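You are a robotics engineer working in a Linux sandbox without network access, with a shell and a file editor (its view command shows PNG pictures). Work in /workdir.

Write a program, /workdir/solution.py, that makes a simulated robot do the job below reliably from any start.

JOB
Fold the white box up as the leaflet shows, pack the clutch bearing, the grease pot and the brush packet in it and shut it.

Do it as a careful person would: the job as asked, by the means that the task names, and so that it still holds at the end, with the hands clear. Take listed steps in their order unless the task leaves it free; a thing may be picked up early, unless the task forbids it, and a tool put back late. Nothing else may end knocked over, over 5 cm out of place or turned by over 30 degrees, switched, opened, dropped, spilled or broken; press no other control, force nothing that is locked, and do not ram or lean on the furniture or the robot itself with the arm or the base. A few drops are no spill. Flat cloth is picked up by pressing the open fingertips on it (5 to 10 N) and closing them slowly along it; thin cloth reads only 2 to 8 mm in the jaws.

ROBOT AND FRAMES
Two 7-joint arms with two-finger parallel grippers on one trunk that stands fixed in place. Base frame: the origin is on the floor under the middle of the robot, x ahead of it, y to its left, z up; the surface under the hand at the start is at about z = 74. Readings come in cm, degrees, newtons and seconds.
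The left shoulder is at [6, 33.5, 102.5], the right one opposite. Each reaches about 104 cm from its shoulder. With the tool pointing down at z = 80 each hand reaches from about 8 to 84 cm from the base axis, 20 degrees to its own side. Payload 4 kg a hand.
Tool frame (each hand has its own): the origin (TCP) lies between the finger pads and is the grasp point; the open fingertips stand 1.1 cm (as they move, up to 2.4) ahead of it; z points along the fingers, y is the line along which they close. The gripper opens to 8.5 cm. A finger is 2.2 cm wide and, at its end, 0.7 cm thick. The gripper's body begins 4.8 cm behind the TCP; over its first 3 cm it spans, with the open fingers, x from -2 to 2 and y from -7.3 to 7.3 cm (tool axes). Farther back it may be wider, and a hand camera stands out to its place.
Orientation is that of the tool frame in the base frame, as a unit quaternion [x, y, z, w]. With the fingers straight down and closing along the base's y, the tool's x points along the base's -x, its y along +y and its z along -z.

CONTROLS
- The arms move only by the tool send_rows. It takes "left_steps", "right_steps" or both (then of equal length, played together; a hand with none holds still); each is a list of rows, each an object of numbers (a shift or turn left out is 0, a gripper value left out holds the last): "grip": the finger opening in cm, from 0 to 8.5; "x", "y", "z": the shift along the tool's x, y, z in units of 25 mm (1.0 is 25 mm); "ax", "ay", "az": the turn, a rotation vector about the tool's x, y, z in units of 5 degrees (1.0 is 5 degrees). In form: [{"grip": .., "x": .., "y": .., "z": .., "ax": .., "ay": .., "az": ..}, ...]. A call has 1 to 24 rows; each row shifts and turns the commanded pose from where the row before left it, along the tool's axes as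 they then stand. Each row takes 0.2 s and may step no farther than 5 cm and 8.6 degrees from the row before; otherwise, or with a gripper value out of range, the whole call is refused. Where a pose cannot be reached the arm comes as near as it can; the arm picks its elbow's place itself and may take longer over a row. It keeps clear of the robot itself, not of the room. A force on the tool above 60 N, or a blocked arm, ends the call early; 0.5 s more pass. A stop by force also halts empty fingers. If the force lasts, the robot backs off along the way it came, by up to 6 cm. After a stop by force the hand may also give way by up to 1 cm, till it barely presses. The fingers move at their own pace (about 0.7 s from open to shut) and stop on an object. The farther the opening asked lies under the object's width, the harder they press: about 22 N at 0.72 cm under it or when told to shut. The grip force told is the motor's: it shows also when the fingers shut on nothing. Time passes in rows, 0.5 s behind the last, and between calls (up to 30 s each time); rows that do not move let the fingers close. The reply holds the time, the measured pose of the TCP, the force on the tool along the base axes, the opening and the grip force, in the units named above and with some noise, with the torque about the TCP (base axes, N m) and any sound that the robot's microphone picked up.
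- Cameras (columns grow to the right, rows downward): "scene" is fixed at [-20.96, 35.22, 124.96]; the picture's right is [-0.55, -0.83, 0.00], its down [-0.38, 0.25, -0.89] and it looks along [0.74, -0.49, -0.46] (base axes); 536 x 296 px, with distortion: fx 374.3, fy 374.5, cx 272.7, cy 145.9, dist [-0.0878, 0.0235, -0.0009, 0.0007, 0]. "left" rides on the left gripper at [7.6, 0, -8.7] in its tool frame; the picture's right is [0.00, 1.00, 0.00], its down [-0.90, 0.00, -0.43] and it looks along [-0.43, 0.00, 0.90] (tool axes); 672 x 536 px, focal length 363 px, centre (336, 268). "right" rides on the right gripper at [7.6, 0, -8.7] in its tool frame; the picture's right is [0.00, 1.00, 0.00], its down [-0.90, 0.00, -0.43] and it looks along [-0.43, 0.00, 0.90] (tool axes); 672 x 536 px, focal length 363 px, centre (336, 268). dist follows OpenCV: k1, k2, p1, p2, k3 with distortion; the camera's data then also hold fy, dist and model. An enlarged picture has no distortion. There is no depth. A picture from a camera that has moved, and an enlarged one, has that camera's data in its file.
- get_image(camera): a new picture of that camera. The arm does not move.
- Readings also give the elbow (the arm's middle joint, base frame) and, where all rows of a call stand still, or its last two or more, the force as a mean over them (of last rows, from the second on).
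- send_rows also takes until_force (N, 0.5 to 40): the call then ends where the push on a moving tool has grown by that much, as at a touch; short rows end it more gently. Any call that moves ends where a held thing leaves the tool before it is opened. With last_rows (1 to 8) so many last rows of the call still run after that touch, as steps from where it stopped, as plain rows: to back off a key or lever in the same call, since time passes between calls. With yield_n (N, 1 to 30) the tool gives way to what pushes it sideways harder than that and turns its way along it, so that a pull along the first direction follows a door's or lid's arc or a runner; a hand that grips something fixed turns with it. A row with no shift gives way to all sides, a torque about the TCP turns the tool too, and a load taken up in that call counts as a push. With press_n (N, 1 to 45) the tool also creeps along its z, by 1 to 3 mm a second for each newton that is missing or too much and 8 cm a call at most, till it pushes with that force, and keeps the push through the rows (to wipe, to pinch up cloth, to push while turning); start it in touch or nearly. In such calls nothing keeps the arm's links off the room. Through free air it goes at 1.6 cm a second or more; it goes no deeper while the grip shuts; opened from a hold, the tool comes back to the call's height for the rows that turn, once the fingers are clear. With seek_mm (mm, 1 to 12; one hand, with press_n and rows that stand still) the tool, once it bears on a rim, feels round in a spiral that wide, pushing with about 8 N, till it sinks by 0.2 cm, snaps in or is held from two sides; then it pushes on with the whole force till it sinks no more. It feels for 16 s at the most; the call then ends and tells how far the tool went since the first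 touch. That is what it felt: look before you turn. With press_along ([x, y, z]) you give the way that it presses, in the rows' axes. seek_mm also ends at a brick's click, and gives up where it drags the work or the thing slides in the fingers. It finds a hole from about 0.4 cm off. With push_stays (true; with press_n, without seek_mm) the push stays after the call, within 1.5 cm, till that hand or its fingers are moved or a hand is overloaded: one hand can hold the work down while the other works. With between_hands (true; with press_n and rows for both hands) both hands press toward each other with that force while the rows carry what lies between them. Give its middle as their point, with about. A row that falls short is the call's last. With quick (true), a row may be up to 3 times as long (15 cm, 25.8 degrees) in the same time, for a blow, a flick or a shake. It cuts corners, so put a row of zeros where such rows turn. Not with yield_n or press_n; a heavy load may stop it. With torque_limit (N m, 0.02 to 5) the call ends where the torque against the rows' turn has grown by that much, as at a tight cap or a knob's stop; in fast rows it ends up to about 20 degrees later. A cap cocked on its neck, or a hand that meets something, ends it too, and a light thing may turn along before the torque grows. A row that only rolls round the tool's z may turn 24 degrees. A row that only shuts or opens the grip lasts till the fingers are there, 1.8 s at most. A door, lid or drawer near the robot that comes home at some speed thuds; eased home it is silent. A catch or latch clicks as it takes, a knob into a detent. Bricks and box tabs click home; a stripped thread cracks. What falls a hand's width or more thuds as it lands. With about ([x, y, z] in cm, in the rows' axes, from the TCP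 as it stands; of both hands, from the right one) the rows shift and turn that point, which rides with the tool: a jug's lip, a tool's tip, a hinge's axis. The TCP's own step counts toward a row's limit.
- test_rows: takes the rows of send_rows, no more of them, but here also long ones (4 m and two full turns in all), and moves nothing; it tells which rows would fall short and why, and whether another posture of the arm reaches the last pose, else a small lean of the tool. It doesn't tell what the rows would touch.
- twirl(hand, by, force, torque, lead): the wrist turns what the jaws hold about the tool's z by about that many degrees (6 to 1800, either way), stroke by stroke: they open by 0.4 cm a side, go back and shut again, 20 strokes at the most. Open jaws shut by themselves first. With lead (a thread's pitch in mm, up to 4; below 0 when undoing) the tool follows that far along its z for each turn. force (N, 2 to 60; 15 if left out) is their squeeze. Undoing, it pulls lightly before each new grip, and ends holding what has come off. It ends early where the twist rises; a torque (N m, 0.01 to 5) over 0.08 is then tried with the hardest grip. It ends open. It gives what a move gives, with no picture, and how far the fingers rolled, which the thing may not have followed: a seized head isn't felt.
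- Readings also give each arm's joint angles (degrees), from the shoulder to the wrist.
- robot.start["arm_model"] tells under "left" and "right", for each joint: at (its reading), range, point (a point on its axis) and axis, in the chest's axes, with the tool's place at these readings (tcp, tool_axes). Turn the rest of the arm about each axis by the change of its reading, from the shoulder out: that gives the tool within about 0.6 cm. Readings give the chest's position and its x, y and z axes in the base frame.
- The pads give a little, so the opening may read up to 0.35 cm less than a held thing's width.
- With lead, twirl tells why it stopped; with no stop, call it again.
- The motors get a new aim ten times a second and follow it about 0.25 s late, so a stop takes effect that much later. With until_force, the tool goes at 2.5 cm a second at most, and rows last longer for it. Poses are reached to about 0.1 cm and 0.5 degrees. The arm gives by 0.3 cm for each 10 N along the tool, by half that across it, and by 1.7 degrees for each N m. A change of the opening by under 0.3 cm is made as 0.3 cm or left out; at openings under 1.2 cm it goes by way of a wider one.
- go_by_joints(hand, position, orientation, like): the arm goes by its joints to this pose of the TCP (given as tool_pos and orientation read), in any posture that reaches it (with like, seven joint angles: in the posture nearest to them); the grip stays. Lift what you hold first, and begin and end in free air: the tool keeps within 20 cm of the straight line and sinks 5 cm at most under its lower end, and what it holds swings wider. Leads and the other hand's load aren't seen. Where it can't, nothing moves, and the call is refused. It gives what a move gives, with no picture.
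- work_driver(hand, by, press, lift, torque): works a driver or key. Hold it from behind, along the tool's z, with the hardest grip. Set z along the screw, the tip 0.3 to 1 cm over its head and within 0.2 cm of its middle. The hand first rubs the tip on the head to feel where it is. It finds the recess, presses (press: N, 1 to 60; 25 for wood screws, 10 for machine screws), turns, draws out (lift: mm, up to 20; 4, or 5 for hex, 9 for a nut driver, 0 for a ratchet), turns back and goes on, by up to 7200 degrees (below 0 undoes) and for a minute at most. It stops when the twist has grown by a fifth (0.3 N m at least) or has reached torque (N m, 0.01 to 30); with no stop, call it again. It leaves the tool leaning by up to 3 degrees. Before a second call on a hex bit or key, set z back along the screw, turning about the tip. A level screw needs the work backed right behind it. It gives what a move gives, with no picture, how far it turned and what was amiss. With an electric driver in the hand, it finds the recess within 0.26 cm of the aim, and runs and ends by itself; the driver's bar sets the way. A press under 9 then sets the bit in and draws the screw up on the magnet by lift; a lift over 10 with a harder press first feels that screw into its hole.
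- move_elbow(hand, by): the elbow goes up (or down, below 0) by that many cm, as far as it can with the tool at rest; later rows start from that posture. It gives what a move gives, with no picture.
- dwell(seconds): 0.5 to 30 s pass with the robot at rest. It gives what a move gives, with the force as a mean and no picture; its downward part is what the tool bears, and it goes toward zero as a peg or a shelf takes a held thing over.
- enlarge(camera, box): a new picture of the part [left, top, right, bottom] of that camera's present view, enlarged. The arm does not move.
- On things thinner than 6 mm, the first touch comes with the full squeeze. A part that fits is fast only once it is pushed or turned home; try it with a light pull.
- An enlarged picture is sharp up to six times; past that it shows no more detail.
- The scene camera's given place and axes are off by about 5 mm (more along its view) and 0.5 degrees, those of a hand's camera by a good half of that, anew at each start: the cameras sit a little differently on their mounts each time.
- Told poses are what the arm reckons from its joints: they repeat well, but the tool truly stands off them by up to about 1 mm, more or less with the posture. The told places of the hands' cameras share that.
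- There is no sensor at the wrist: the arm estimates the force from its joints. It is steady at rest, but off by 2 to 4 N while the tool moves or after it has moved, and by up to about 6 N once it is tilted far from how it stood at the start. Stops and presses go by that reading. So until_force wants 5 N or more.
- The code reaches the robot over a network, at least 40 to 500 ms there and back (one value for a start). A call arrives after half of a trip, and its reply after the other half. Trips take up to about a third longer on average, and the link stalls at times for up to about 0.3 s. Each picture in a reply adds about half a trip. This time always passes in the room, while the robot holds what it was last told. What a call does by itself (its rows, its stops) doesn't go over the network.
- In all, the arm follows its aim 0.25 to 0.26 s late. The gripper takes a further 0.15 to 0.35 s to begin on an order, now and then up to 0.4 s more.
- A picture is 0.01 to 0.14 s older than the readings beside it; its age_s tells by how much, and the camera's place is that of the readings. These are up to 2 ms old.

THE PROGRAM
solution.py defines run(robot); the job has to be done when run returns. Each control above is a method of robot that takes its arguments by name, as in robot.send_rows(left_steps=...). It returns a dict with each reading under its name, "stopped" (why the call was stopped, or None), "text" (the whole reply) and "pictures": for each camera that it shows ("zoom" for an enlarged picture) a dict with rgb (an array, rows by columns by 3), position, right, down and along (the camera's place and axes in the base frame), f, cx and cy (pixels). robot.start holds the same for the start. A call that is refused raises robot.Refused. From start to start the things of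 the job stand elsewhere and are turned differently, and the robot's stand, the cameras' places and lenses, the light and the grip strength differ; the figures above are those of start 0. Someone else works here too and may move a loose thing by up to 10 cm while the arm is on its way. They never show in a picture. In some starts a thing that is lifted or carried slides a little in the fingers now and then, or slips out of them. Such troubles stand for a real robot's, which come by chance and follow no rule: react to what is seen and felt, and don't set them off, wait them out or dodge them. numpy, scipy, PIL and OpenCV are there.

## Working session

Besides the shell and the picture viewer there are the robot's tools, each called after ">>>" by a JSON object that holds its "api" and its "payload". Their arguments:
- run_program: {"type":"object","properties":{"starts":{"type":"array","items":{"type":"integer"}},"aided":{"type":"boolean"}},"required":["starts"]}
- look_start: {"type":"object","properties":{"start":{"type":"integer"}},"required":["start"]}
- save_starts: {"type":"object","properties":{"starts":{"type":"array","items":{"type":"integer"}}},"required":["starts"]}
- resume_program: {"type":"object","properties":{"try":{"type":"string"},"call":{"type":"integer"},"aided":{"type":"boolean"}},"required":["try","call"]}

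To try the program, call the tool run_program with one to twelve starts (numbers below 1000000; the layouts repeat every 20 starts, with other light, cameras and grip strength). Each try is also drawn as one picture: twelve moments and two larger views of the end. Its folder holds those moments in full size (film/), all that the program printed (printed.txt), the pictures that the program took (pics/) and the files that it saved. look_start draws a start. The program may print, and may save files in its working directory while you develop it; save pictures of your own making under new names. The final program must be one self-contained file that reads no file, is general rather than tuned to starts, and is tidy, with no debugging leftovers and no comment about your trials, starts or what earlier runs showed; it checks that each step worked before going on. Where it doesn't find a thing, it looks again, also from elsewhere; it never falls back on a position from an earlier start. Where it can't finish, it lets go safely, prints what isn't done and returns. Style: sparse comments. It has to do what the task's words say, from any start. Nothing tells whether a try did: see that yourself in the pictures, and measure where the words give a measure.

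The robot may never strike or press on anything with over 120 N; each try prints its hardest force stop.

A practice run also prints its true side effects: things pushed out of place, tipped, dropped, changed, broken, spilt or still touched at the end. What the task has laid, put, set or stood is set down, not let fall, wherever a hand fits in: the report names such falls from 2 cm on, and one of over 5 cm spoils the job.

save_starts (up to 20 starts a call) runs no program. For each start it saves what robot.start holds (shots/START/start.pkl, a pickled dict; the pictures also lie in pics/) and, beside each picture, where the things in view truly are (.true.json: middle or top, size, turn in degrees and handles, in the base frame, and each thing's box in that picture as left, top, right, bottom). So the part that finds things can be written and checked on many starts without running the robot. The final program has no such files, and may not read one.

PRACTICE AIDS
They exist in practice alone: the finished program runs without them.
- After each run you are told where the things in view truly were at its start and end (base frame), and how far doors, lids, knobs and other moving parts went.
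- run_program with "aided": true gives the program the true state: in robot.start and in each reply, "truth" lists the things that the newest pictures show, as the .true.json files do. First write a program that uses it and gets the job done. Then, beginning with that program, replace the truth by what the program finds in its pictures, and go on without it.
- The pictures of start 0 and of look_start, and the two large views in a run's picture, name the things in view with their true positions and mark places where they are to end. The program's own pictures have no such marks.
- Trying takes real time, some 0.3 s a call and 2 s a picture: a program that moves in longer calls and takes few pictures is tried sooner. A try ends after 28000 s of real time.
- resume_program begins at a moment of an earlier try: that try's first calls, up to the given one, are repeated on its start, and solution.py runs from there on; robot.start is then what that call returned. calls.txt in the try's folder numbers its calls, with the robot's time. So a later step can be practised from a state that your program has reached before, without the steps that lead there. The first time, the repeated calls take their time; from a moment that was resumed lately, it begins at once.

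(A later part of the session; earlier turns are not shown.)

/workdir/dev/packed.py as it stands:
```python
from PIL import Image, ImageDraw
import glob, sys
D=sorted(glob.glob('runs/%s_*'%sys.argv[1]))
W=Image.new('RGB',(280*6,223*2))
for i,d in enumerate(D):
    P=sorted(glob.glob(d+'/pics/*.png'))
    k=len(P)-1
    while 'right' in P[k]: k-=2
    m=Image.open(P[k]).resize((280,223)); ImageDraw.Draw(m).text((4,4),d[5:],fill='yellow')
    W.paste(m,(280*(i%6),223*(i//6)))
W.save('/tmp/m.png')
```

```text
truly, at the end (base frame, cm): white box inside top [39.4, 1.4, 74.3], turned -91.0 degrees; white box left lid wing middle [39.5, 8.6, 76.7], turned to 87.4 degrees (shut 90.0, open 0.0); white box left side middle [39.3, 9.0, 76.3], turned to 89.7 degrees (shut 90.0, open 0.0); white box right lid wing middle [39.4, -5.9, 76.7], turned to 87.4 degrees (shut 90.0, open 0.0); white box right side middle [39.2, -6.3, 76.3], turned to 89.8 degrees (shut 90.0, open 0.0); white box lid middle [39.7, 1.4, 78.3], turned to 90.0 degrees (shut 90.0, open 0.0); white box wall top middle [31.4, 1.4, 78.4], turned to 81.9 degrees (shut 90.0, open 0.0); white box back wall middle [47.4, 1.3, 76.3], turned to 90.6 degrees (shut 90.0, open 0.0); white box lid flap middle [32.4, 1.4, 76.6], turned to 100.0 degrees (shut 90.0, open 0.0); white box inner wall middle [31.8, 1.4, 76.4], turned to 97.0 degrees (shut 90.0, open 0.0); white box front wall middle [31.1, 1.4, 76.3], turned to 89.4 degrees (shut 90.0, open 0.0); red t-shirt middle [64.1, 38.0, 79.3], its own corners (two of the hem, then the upper outer ends) [[73.5, 35.2, 74.2], [68.7, 37.1, 74.1], [73.9, 46.1, 75.3], [71.9, 42.7, 74.4]], the middle of its top edge [61.6, 37.7, 83.3], 11% lying open; box leaflet middle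 [63.0, -52.0, 87.3], turned -91.0 degrees
truly, parts that move: white box left lid wing turns from 90 (shut) to 0 (open) degrees: 0 at the start, 0 to 97.1 on the way, 87.4 at the end; white box right side turns from 90 (shut) to 0 (open) degrees: 0 at the start, 0 to 151.9 on the way, 89.8 at the end; white box right back ear turns from 90 (shut) to 0 (open) degrees: 0 at the start, -49.9 to 148.4 on the way, 90 at the end; white box left back ear turns from 90 (shut) to 0 (open) degrees: 0 at the start, -64.3 to 149.1 on the way, 90 at the end; white box right front ear turns from 90 (shut) to 0 (open) degrees: -0 at the start, -50 to 149.7 on the way, 89.5 at the end; white box back wall turns from 90 (shut) to 0 (open) degrees: -0 at the start, -0.2 to 90.6 on the way, 90.6 at the end; white box right lid wing turns from 90 (shut) to 0 (open) degrees: 0 at the start, 0 to 94.7 on the way, 87.4 at the end; white box front wall turns from 90 (shut) to 0 (open) degrees: -0 at the start, -0 to 90.6 on the way, 89.4 at the end
Trying to find the blank and make room round it: stopped in row 3 (left hand): the held thing left the tool.
Trying to find the blank and make room round it: the clutch bearing is not in the fingers.
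The box is folded, packed and shut.

start 382016: the program ran to its end; ended at 638 s after 292 calls; force stops 0; side effects: none; picture: runs/074_start382016/film.png
truly, at the start (base frame, cm): white box middle [37.0, -25.9, 74.1], turned -78.0 degrees; clutch bearing middle [32.8, 1.6, 74.9], turned -63.0 degrees; white box inside top [37.1, -25.9, 74.3], turned -78.0 degrees; grease pot middle [40.6, 2.7, 74.9], turned 86.0 degrees; brush packet middle [49.7, 2.4, 74.9], turned 14.0 degrees; box leaflet middle [60.0, -58.5, 87.3], turned -91.0 degrees; white box right back ear middle [49.0, -33.3, 74.1], turned to 0.0 degrees (shut 90.0, open 0.0); white box right side middle [39.0, -35.4, 74.1], turned to 0.0 degrees (shut 90.0, open 0.0); white box right lid wing middle [58.7, -30.2, 74.1], turned to 0.0 degrees (shut 90.0, open 0.0); white box back wall middle [47.0, -23.7, 74.1], turned to -0.0 degrees (shut 90.0, open 0.0); white box left back ear middle [44.9, -14.2, 74.1], turned to 0.0 degrees (shut 90.0, open 0.0); white box lid middle [56.5, -21.7, 74.1], turned to 0.0 degrees (shut 90.0, open 0.0); white box left lid wing middle [55.0, -13.0, 74.1], turned to 0.0 degrees (shut 90.0, open 0.0); white box right front ear middle [28.8, -37.6, 74.1], turned to -0.0 degrees (shut 90.0, open 0.0); red t-shirt middle [59.1, 32.9, 79.3], its own corners (two of the hem, then the upper outer ends) [[68.5, 30.2, 74.2], [63.7, 32.1, 74.1], [68.9, 41.1, 75.3], [66.9, 37.7, 74.4]], the middle of its top edge [56.6, 32.7, 83.3], 11% lying open; white box left side middle [34.9, -16.3, 74.1], turned to 0.0 degrees (shut 90.0, open 0.0)
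truly, at the end (base frame, cm): white box inside top [39.7, 0.2, 74.3], turned -87.0 degrees; white box right lid wing middle [40.1, -7.0, 76.7], turned to 87.3 degrees (shut 90.0, open 0.0); white box left lid wing middle [39.3, 7.5, 76.7], turned to 87.2 degrees (shut 90.0, open 0.0); white box right side middle [39.9, -7.4, 76.3], turned to 89.5 degrees (shut 90.0, open 0.0); white box left side middle [39.1, 7.9, 76.3], turned to 89.2 degrees (shut 90.0, open 0.0); white box lid middle [40.0, 0.3, 78.3], turned to 90.0 degrees (shut 90.0, open 0.0); white box wall top middle [31.7, -0.2, 78.4], turned to 82.3 degrees (shut 90.0, open 0.0); white box back wall middle [47.7, 0.7, 76.3], turned to 90.6 degrees (shut 90.0, open 0.0); white box lid flap middle [32.6, -0.1, 76.5], turned to 98.6 degrees (shut 90.0, open 0.0); white box inner wall middle [32.1, -0.1, 76.4], turned to 96.7 degrees (shut 90.0, open 0.0); white box front wall middle [31.4, -0.2, 76.3], turned to 89.3 degrees (shut 90.0, open 0.0); red t-shirt middle [59.1, 32.9, 79.2], its own corners (two of the hem, then the upper outer ends) [[68.5, 30.2, 74.2], [63.7, 32.1, 74.1], [68.9, 41.2, 75.3], [66.9, 37.7, 74.4]], the middle of its top edge [56.6, 32.7, 83.3], 11% lying open
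truly, parts that move: white box right back ear turns from 90 (shut) to 0 (open) degrees: 0 at the start, -60.7 to 146.8 on the way, 90 at the end; white box right side turns from 90 (shut) to 0 (open) degrees: 0 at the start, 0 to 155 on the way, 89.5 at the end; white box right lid wing turns from 90 (shut) to 0 (open) degrees: 0 at the start, 0 to 98.5 on the way, 87.3 at the end; white box back wall turns from 90 (shut) to 0 (open) degrees: -0 at the start, -0.3 to 90.6 on the way, 90.6 at the end; white box left back ear turns from 90 (shut) to 0 (open) degrees: 0 at the start, -62.8 to 145.9 on the way, 90 at the end; white box lid turns from 90 (shut) to 0 (open) degrees: 0 at the start, -22.3 to 90 on the way, 90 at the end; white box left lid wing turns from 90 (shut) to 0 (open) degrees: 0 at the start, 0 to 100.7 on the way, 87.2 at the end; white box right front ear turns from 90 (shut) to 0 (open) degrees: -0 at the start, -60.7 to 144.4 on the way, 89.5 at the end
The box is folded, packed and shut.

start 393117: the program ran to its end; ended at 597 s after 306 calls; force stops 0; side effects: none; picture: runs/074_start393117/film.png
truly, at the start (base frame, cm): white box middle [41.7, -8.6, 74.1], turned -84.0 degrees; clutch bearing middle [33.5, 12.9, 74.9], turned -124.0 degrees; white box inside top [41.8, -8.6, 74.3], turned -84.0 degrees; grease pot middle [40.7, 7.5, 74.9], turned 93.0 degrees; brush packet middle [48.6, 11.3, 74.9], turned -16.0 degrees; red t-shirt middle [59.1, 42.9, 79.3], its own corners (two of the hem, then the upper outer ends) [[68.6, 40.2, 74.2], [63.7, 42.0, 74.1], [68.9, 51.1, 75.3], [66.9, 47.7, 74.4]], the middle of its top edge [56.6, 42.7, 83.3], 11% lying open; white box back wall middle [51.9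, -7.6, 74.1], turned to -0.0 degrees (shut 90.0, open 0.0); white box right side middle [42.7, -18.4, 74.1], turned to 0.0 degrees (shut 90.0, open 0.0); white box right back ear middle [52.8, -17.3, 74.1], turned to 0.0 degrees (shut 90.0, open 0.0); white box left side middle [40.7, 1.1, 74.1], turned to 0.0 degrees (shut 90.0, open 0.0); white box front wall middle [31.5, -9.7, 74.1], turned to -0.0 degrees (shut 90.0, open 0.0); white box left back ear middle [50.9, 2.1, 74.1], turned to 0.0 degrees (shut 90.0, open 0.0); white box right front ear middle [32.3, -19.4, 74.1], turned to -0.0 degrees (shut 90.0, open 0.0); white box wall top middle [29.0, -9.9, 74.1], turned to 0.0 degrees (shut 90.0, open 0.0); white box lid middle [61.6, -6.6, 74.1], turned to 0.0 degrees (shut 90.0, open 0.0); white box left front ear middle [30.3, 0.0, 74.1], turned to -0.0 degrees (shut 90.0, open 0.0)
truly, at the end (base frame, cm): white box inside top [39.7, -0.1, 74.3], turned -88.0 degrees; white box right lid wing middle [40.1, -7.4, 76.5], turned to 87.3 degrees (shut 90.0, open 0.0); white box right side middle [39.9, -7.8, 76.3], turned to 89.3 degrees (shut 90.0, open 0.0); white box left lid wing middle [39.5, 7.1, 76.5], turned to 87.3 degrees (shut 90.0, open 0.0); white box left side middle [39.3, 7.5, 76.3], turned to 89.4 degrees (shut 90.0, open 0.0); white box lid middle [40.0, -0.1, 78.1], turned to 91.2 degrees (shut 90.0, open 0.0); white box wall top middle [31.7, -0.4, 78.4], turned to 82.1 degrees (shut 90.0, open 0.0); white box back wall middle [47.7, 0.2, 76.3], turned to 90.6 degrees (shut 90.0, open 0.0); white box lid flap middle [32.7, -0.4, 76.2], turned to 99.7 degrees (shut 90.0, open 0.0); white box inner wall middle [32.1, -0.4, 76.4], turned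 to 96.9 degrees (shut 90.0, open 0.0); white box front wall middle [31.4, -0.5, 76.3], turned to 89.3 degrees (shut 90.0, open 0.0); red t-shirt middle [59.1, 42.9, 79.3], its own corners (two of the hem, then the upper outer ends) [[68.6, 40.2, 74.2], [63.7, 42.0, 74.1], [68.9, 51.1, 75.3], [66.9, 47.7, 74.4]], the middle of its top edge [56.6, 42.7, 83.3], 11% lying open; box leaflet middle [63.7, -48.2, 87.3], turned -91.0 degrees
truly, parts that move: white box back wall turns from 90 (shut) to 0 (open) degrees: -0 at the start, -0.3 to 90.6 on the way, 90.6 at the end; white box right side turns from 90 (shut) to 0 (open) degrees: 0 at the start, 0 to 155.9 on the way, 89.3 at the end; white box right back ear turns from 90 (shut) to 0 (open) degrees: 0 at the start, -63.7 to 147 on the way, 90 at the end; white box left side turns from 90 (shut) to 0 (open) degrees: 0 at the start, 0 to 155.7 on the way, 89.4 at the end; white box front wall turns from 90 (shut) to 0 (open) degrees: -0 at the start, -0 to 90.6 on the way, 89.3 at the end; white box left back ear turns from 90 (shut) to 0 (open) degrees: 0 at the start, -62.9 to 147.8 on the way, 90 at the end; white box right front ear turns from 90 (shut) to 0 (open) degrees: -0 at the start, -63.8 to 147.7 on the way, 89.5 at the end; white box wall top turns from 90 (shut) to 0 (open) degrees: 0 at the start, 0 to 98.1 on the way, 82.1 at the end
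Trying to find the blank and make room round it: stopped in row 7 (left hand): the held thing left the tool.
The box is folded, packed and shut.

start 404218: the program ran to its end; ended at 685 s after 291 calls; force stops 0; side effects: none; picture: runs/074_start404218/film.png
truly, at the start (base frame, cm): white box middle [40.5, -6.1, 74.1], turned -99.0 degrees; clutch bearing middle [33.6, 16.2, 74.9], turned -96.0 degrees; white box inside top [40.6, -6.2, 74.3], turned -99.0 degrees; grease pot middle [40.8, 14.9, 74.9], turned 100.0 degrees; brush packet middle [50.0, 16.7, 74.9], turned 8.0 degrees; red t-shirt middle [59.1, 47.9, 79.3], its own corners (two of the hem, then the upper outer ends) [[68.5, 45.2, 74.2], [63.7, 47.1, 74.1], [68.9, 56.1, 75.3], [66.9, 52.7, 74.4]], the middle of its top edge [56.6, 47.7, 83.3], 11% lying open; white box right side middle [39.0, -15.8, 74.1], turned to 0.0 degrees (shut 90.0, open 0.0); white box back wall middle [50.6, -7.7, 74.1], turned to -0.0 degrees (shut 90.0, open 0.0); white box right back ear middle [49.0, -17.3, 74.1], turned to 0.0 degrees (shut 90.0, open 0.0); white box left side middle [42.0, 3.5, 74.1], turned to 0.0 degrees (shut 90.0, open 0.0); white box left back ear middle [52.0, 1.9, 74.1], turned to 0.0 degrees (shut 90.0, open 0.0); white box front wall middle [30.3, -4.6, 74.1], turned to -0.0 degrees (shut 90.0, open 0.0); white box lid middle [60.2, -9.2, 74.1], turned to 0.0 degrees (shut 90.0, open 0.0); white box right lid wing middle [59.2, -17.9, 74.1], turned to 0.0 degrees (shut 90.0, open 0.0); white box right front ear middle [28.6, -14.2, 74.1], turned to -0.0 degrees (shut 90.0, open 0.0); white box wall top middle [27.9, -4.2, 74.1], turned to 0.0 degrees (shut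 90.0, open 0.0)
truly, at the end (base frame, cm): white box middle [39.2, 5.5, 74.1], turned -90.0 degrees; white box inside top [39.3, 5.5, 74.3], turned -90.0 degrees; white box right lid wing middle [39.4, -1.8, 76.5], turned to 87.3 degrees (shut 90.0, open 0.0); white box right side middle [39.1, -2.2, 76.3], turned to 89.6 degrees (shut 90.0, open 0.0); white box left lid wing middle [39.4, 12.8, 76.5], turned to 87.3 degrees (shut 90.0, open 0.0); white box left side middle [39.2, 13.2, 76.3], turned to 89.2 degrees (shut 90.0, open 0.0); white box lid middle [39.6, 5.5, 78.1], turned to 91.0 degrees (shut 90.0, open 0.0); white box back wall middle [47.3, 5.5, 76.3], turned to 90.6 degrees (shut 90.0, open 0.0); white box wall top middle [31.3, 5.5, 78.4], turned to 81.9 degrees (shut 90.0, open 0.0); white box lid flap middle [32.3, 5.5, 76.3], turned to 98.5 degrees (shut 90.0, open 0.0); white box inner wall middle [31.7, 5.5, 76.4], turned to 97.0 degrees (shut 90.0, open 0.0); white box front wall middle [31.0, 5.5, 76.3], turned to 89.4 degrees (shut 90.0, open 0.0); red t-shirt middle [59.1, 47.9, 79.3], its own corners (two of the hem, then the upper outer ends) [[68.5, 45.2, 74.2], [63.7, 47.1, 74.1], [68.9, 56.1, 75.3], [66.9, 52.7, 74.4]], the middle of its top edge [56.6, 47.7, 83.3], 11% lying open; box leaflet middle [62.6, -42.4, 87.3], turned -82.0 degrees
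truly, parts that move: white box right side turns from 90 (shut) to 0 (open) degrees: 0 at the start, 0 to 154 on the way, 89.6 at the end; white box back wall turns from 90 (shut) to 0 (open) degrees: -0 at the start, -0.2 to 90.6 on the way, 90.6 at the end; white box right back ear turns from 90 (shut) to 0 (open) degrees: 0 at the start, -57.4 to 147 on the way, 90 at the end; white box left side turns from 90 (shut) to 0 (open) degrees: 0 at the start, 0 to 154.5 on the way, 89.2 at the end; white box left back ear turns from 90 (shut) to 0 (open) degrees: 0 at the start, -59.2 to 146.4 on the way, 90 at the end; white box front wall turns from 90 (shut) to 0 (open) degrees: -0 at the start, -0 to 90.2 on the way, 89.4 at the end; white box lid turns from 90 (shut) to 0 (open) degrees: 0 at the start, -10.8 to 91 on the way, 91 at the end; white box right lid wing turns from 90 (shut) to 0 (open) degrees: 0 at the start, 0 to 100.2 on the way, 87.3 at the end
The box is folded, packed and shut.

start 415319: the program ran to its end; ended at 682 s after 325 calls; force stops 0; side effects: none; picture: runs/074_start415319/film.png
truly, at the start (base frame, cm): white box middle [46.3, -14.6, 74.1], turned -76.0 degrees; clutch bearing middle [38.7, 7.0, 74.9], turned -75.0 degrees; white box inside top [46.4, -14.5, 74.3], turned -76.0 degrees; grease pot middle [46.7, 2.6, 74.9], turned 90.0 degrees; brush packet middle [53.7, 5.7, 74.9], turned 4.0 degrees; red t-shirt middle [64.1, 38.0, 79.3], its own corners (two of the hem, then the upper outer ends) [[73.5, 35.2, 74.2], [68.7, 37.1, 74.1], [73.9, 46.1, 75.3], [71.9, 42.7, 74.4]], the middle of its top edge [61.6, 37.7, 83.3], 11% lying open; white box right side middle [48.6, -24.0, 74.1], turned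 to 0.0 degrees (shut 90.0, open 0.0); white box left back ear middle [53.8, -2.6, 74.1], turned to 0.0 degrees (shut 90.0, open 0.0); white box right front ear middle [38.5, -26.6, 74.1], turned to -0.0 degrees (shut 90.0, open 0.0); white box left lid wing middle [63.8, -1.1, 74.1], turned to 0.0 degrees (shut 90.0, open 0.0); white box right back ear middle [58.5, -21.5, 74.1], turned to 0.0 degrees (shut 90.0, open 0.0); white box left side middle [43.9, -5.1, 74.1], turned to 0.0 degrees (shut 90.0, open 0.0); white box front wall middle [36.3, -17.1, 74.1], turned to -0.0 degrees (shut 90.0, open 0.0); white box wall top middle [33.9, -17.6, 74.1], turned to 0.0 degrees (shut 90.0, open 0.0); white box back wall middle [56.2, -12.1, 74.1], turned to -0.0 degrees (shut 90.0, open 0.0); white box inner wall middle [31.6, -18.2, 74.1], turned to 0.0 degrees (shut 90.0, open 0.0)
truly, at the end (base frame, cm): white box inside top [39.9, 0.1, 74.3], turned -89.0 degrees; white box right lid wing middle [40.1, -7.2, 76.5], turned to 87.4 degrees (shut 90.0, open 0.0); white box left lid wing middle [39.8, 7.3, 76.5], turned to 87.3 degrees (shut 90.0, open 0.0); white box right side middle [39.9, -7.6, 76.3], turned to 89.9 degrees (shut 90.0, open 0.0); white box left side middle [39.6, 7.7, 76.3], turned to 89.2 degrees (shut 90.0, open 0.0); white box lid middle [40.2, 0.1, 78.1], turned to 91.0 degrees (shut 90.0, open 0.0); white box wall top middle [31.9, -0.1, 78.4], turned to 81.4 degrees (shut 90.0, open 0.0); white box back wall middle [47.9, 0.3, 76.3], turned to 90.6 degrees (shut 90.0, open 0.0); white box lid flap middle [32.8, -0.1, 76.3], turned to 97.0 degrees (shut 90.0, open 0.0); white box inner wall middle [32.3, -0.1, 76.4], turned to 97.5 degrees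 (shut 90.0, open 0.0); white box front wall middle [31.5, -0.1, 76.3], turned to 89.4 degrees (shut 90.0, open 0.0); red t-shirt middle [64.1, 38.0, 79.3], its own corners (two of the hem, then the upper outer ends) [[73.5, 35.2, 74.2], [68.7, 37.1, 74.1], [73.9, 46.1, 75.3], [71.9, 42.7, 74.4]], the middle of its top edge [61.6, 37.7, 83.3], 11% lying open
truly, parts that move: white box right side turns from 90 (shut) to 0 (open) degrees: 0 at the start, 0 to 154.4 on the way, 89.9 at the end; white box left back ear turns from 90 (shut) to 0 (open) degrees: 0 at the start, -61.5 to 147 on the way, 90 at the end; white box right front ear turns from 90 (shut) to 0 (open) degrees: -0 at the start, -58.9 to 144.5 on the way, 89.5 at the end; white box left lid wing turns from 90 (shut) to 0 (open) degrees: 0 at the start, 0 to 94.7 on the way, 87.3 at the end; white box right back ear turns from 90 (shut) to 0 (open) degrees: 0 at the start, -58.9 to 148.2 on the way, 90 at the end; white box left side turns from 90 (shut) to 0 (open) degrees: 0 at the start, 0 to 155.2 on the way, 89.2 at the end; white box front wall turns from 90 (shut) to 0 (open) degrees: -0 at the start, -0 to 90.6 on the way, 89.4 at the end; white box wall top turns from 90 (shut) to 0 (open) degrees: 0 at the start, 0 to 98.1 on the way, 81.4 at the end
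Trying to find the blank and make room round it: the fingers met something on the way down to the clutch bearing.
Trying to pack the things: stopped in row 6 (left hand): the held thing left the tool.
The box is folded, packed and shut.
```

```bash
cd /workdir && python3 dev/packed.py 074 && cat runs/07[34]_*/printed.txt | sed 's/row [0-9]*/row N/' | sort | uniq -c; cmp solution.py dev/final_073.py && echo same
python3 - <<'E'
from PIL import Image, ImageDraw
import glob
D=sorted(glob.glob('/workdir/runs/07[34]_*'))
W=Image.new('RGB',(320*5,178*4))
for i,d in enumerate(D):
    m=Image.open(d+'/film.png').crop((0,622,640,977)).resize((320,178)); ImageDraw.Draw(m).text((4,4),d.split('/')[-1],fill='yellow')
    W.paste(m,(320*(i%5),178*(i//5)))
W.save('/tmp/ends.png')
E
```

```text
     20 The box is folded, packed and shut.
      2 Trying to find the blank and make room round it: stopped in row N (left hand): the held thing left the tool.
      4 Trying to find the blank and make room round it: the clutch bearing is not in the fingers.
      1 Trying to find the blank and make room round it: the fingers met something on the way down to the clutch bearing.
      3 Trying to pack the things: stopped in row N (left hand): the held thing left the tool.
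      3 Trying to raise the front wall: the front wall did not come up.
      1 Trying to stand a side up: the fingertip rode over the edge.
same
```

View /tmp/m.png

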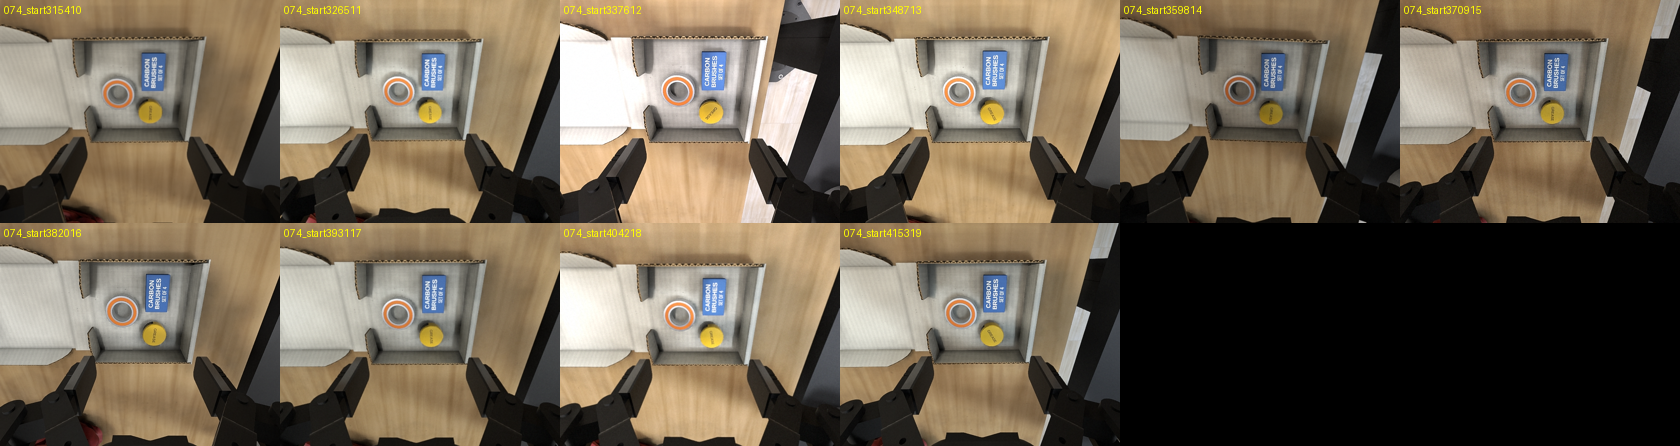

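View /tmp/ends.png

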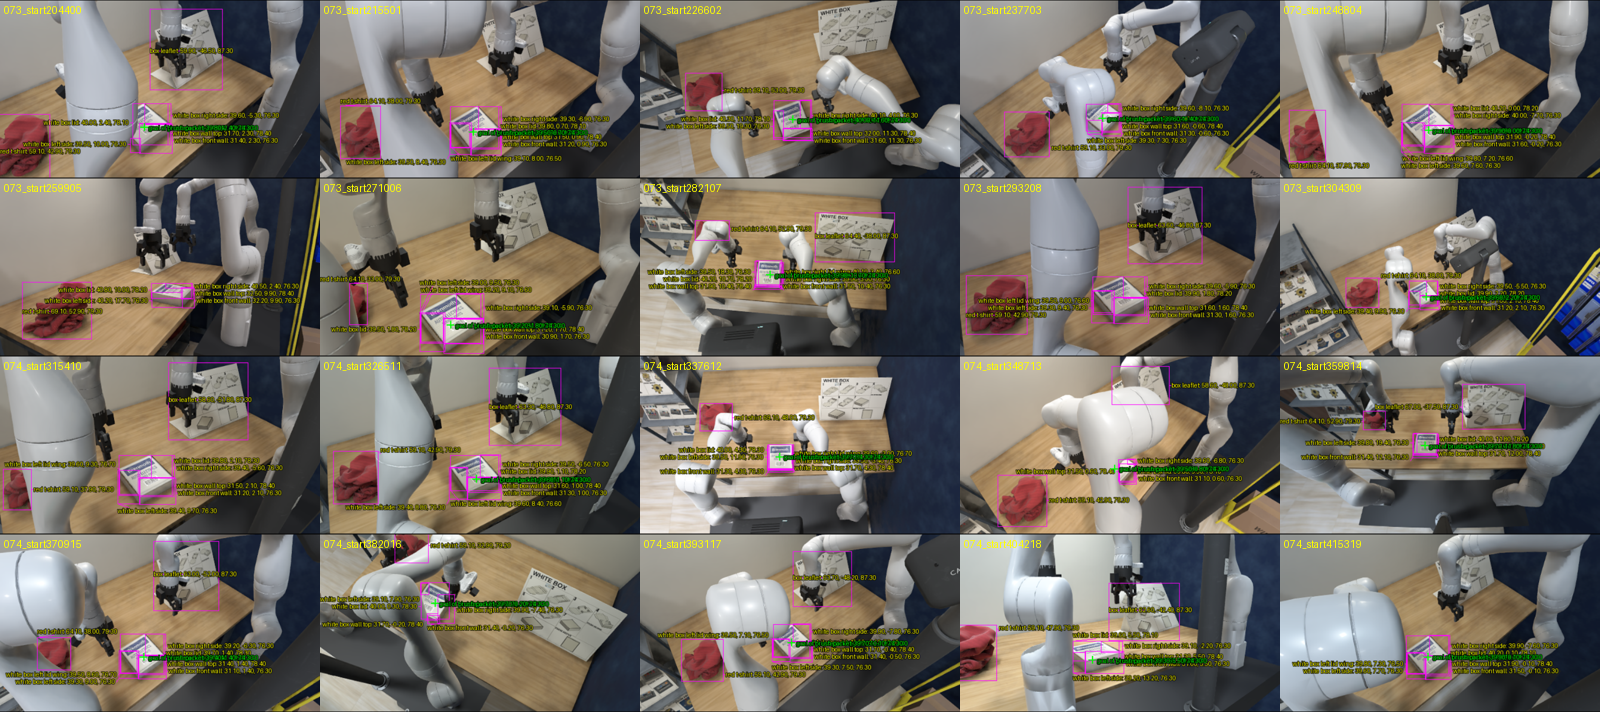

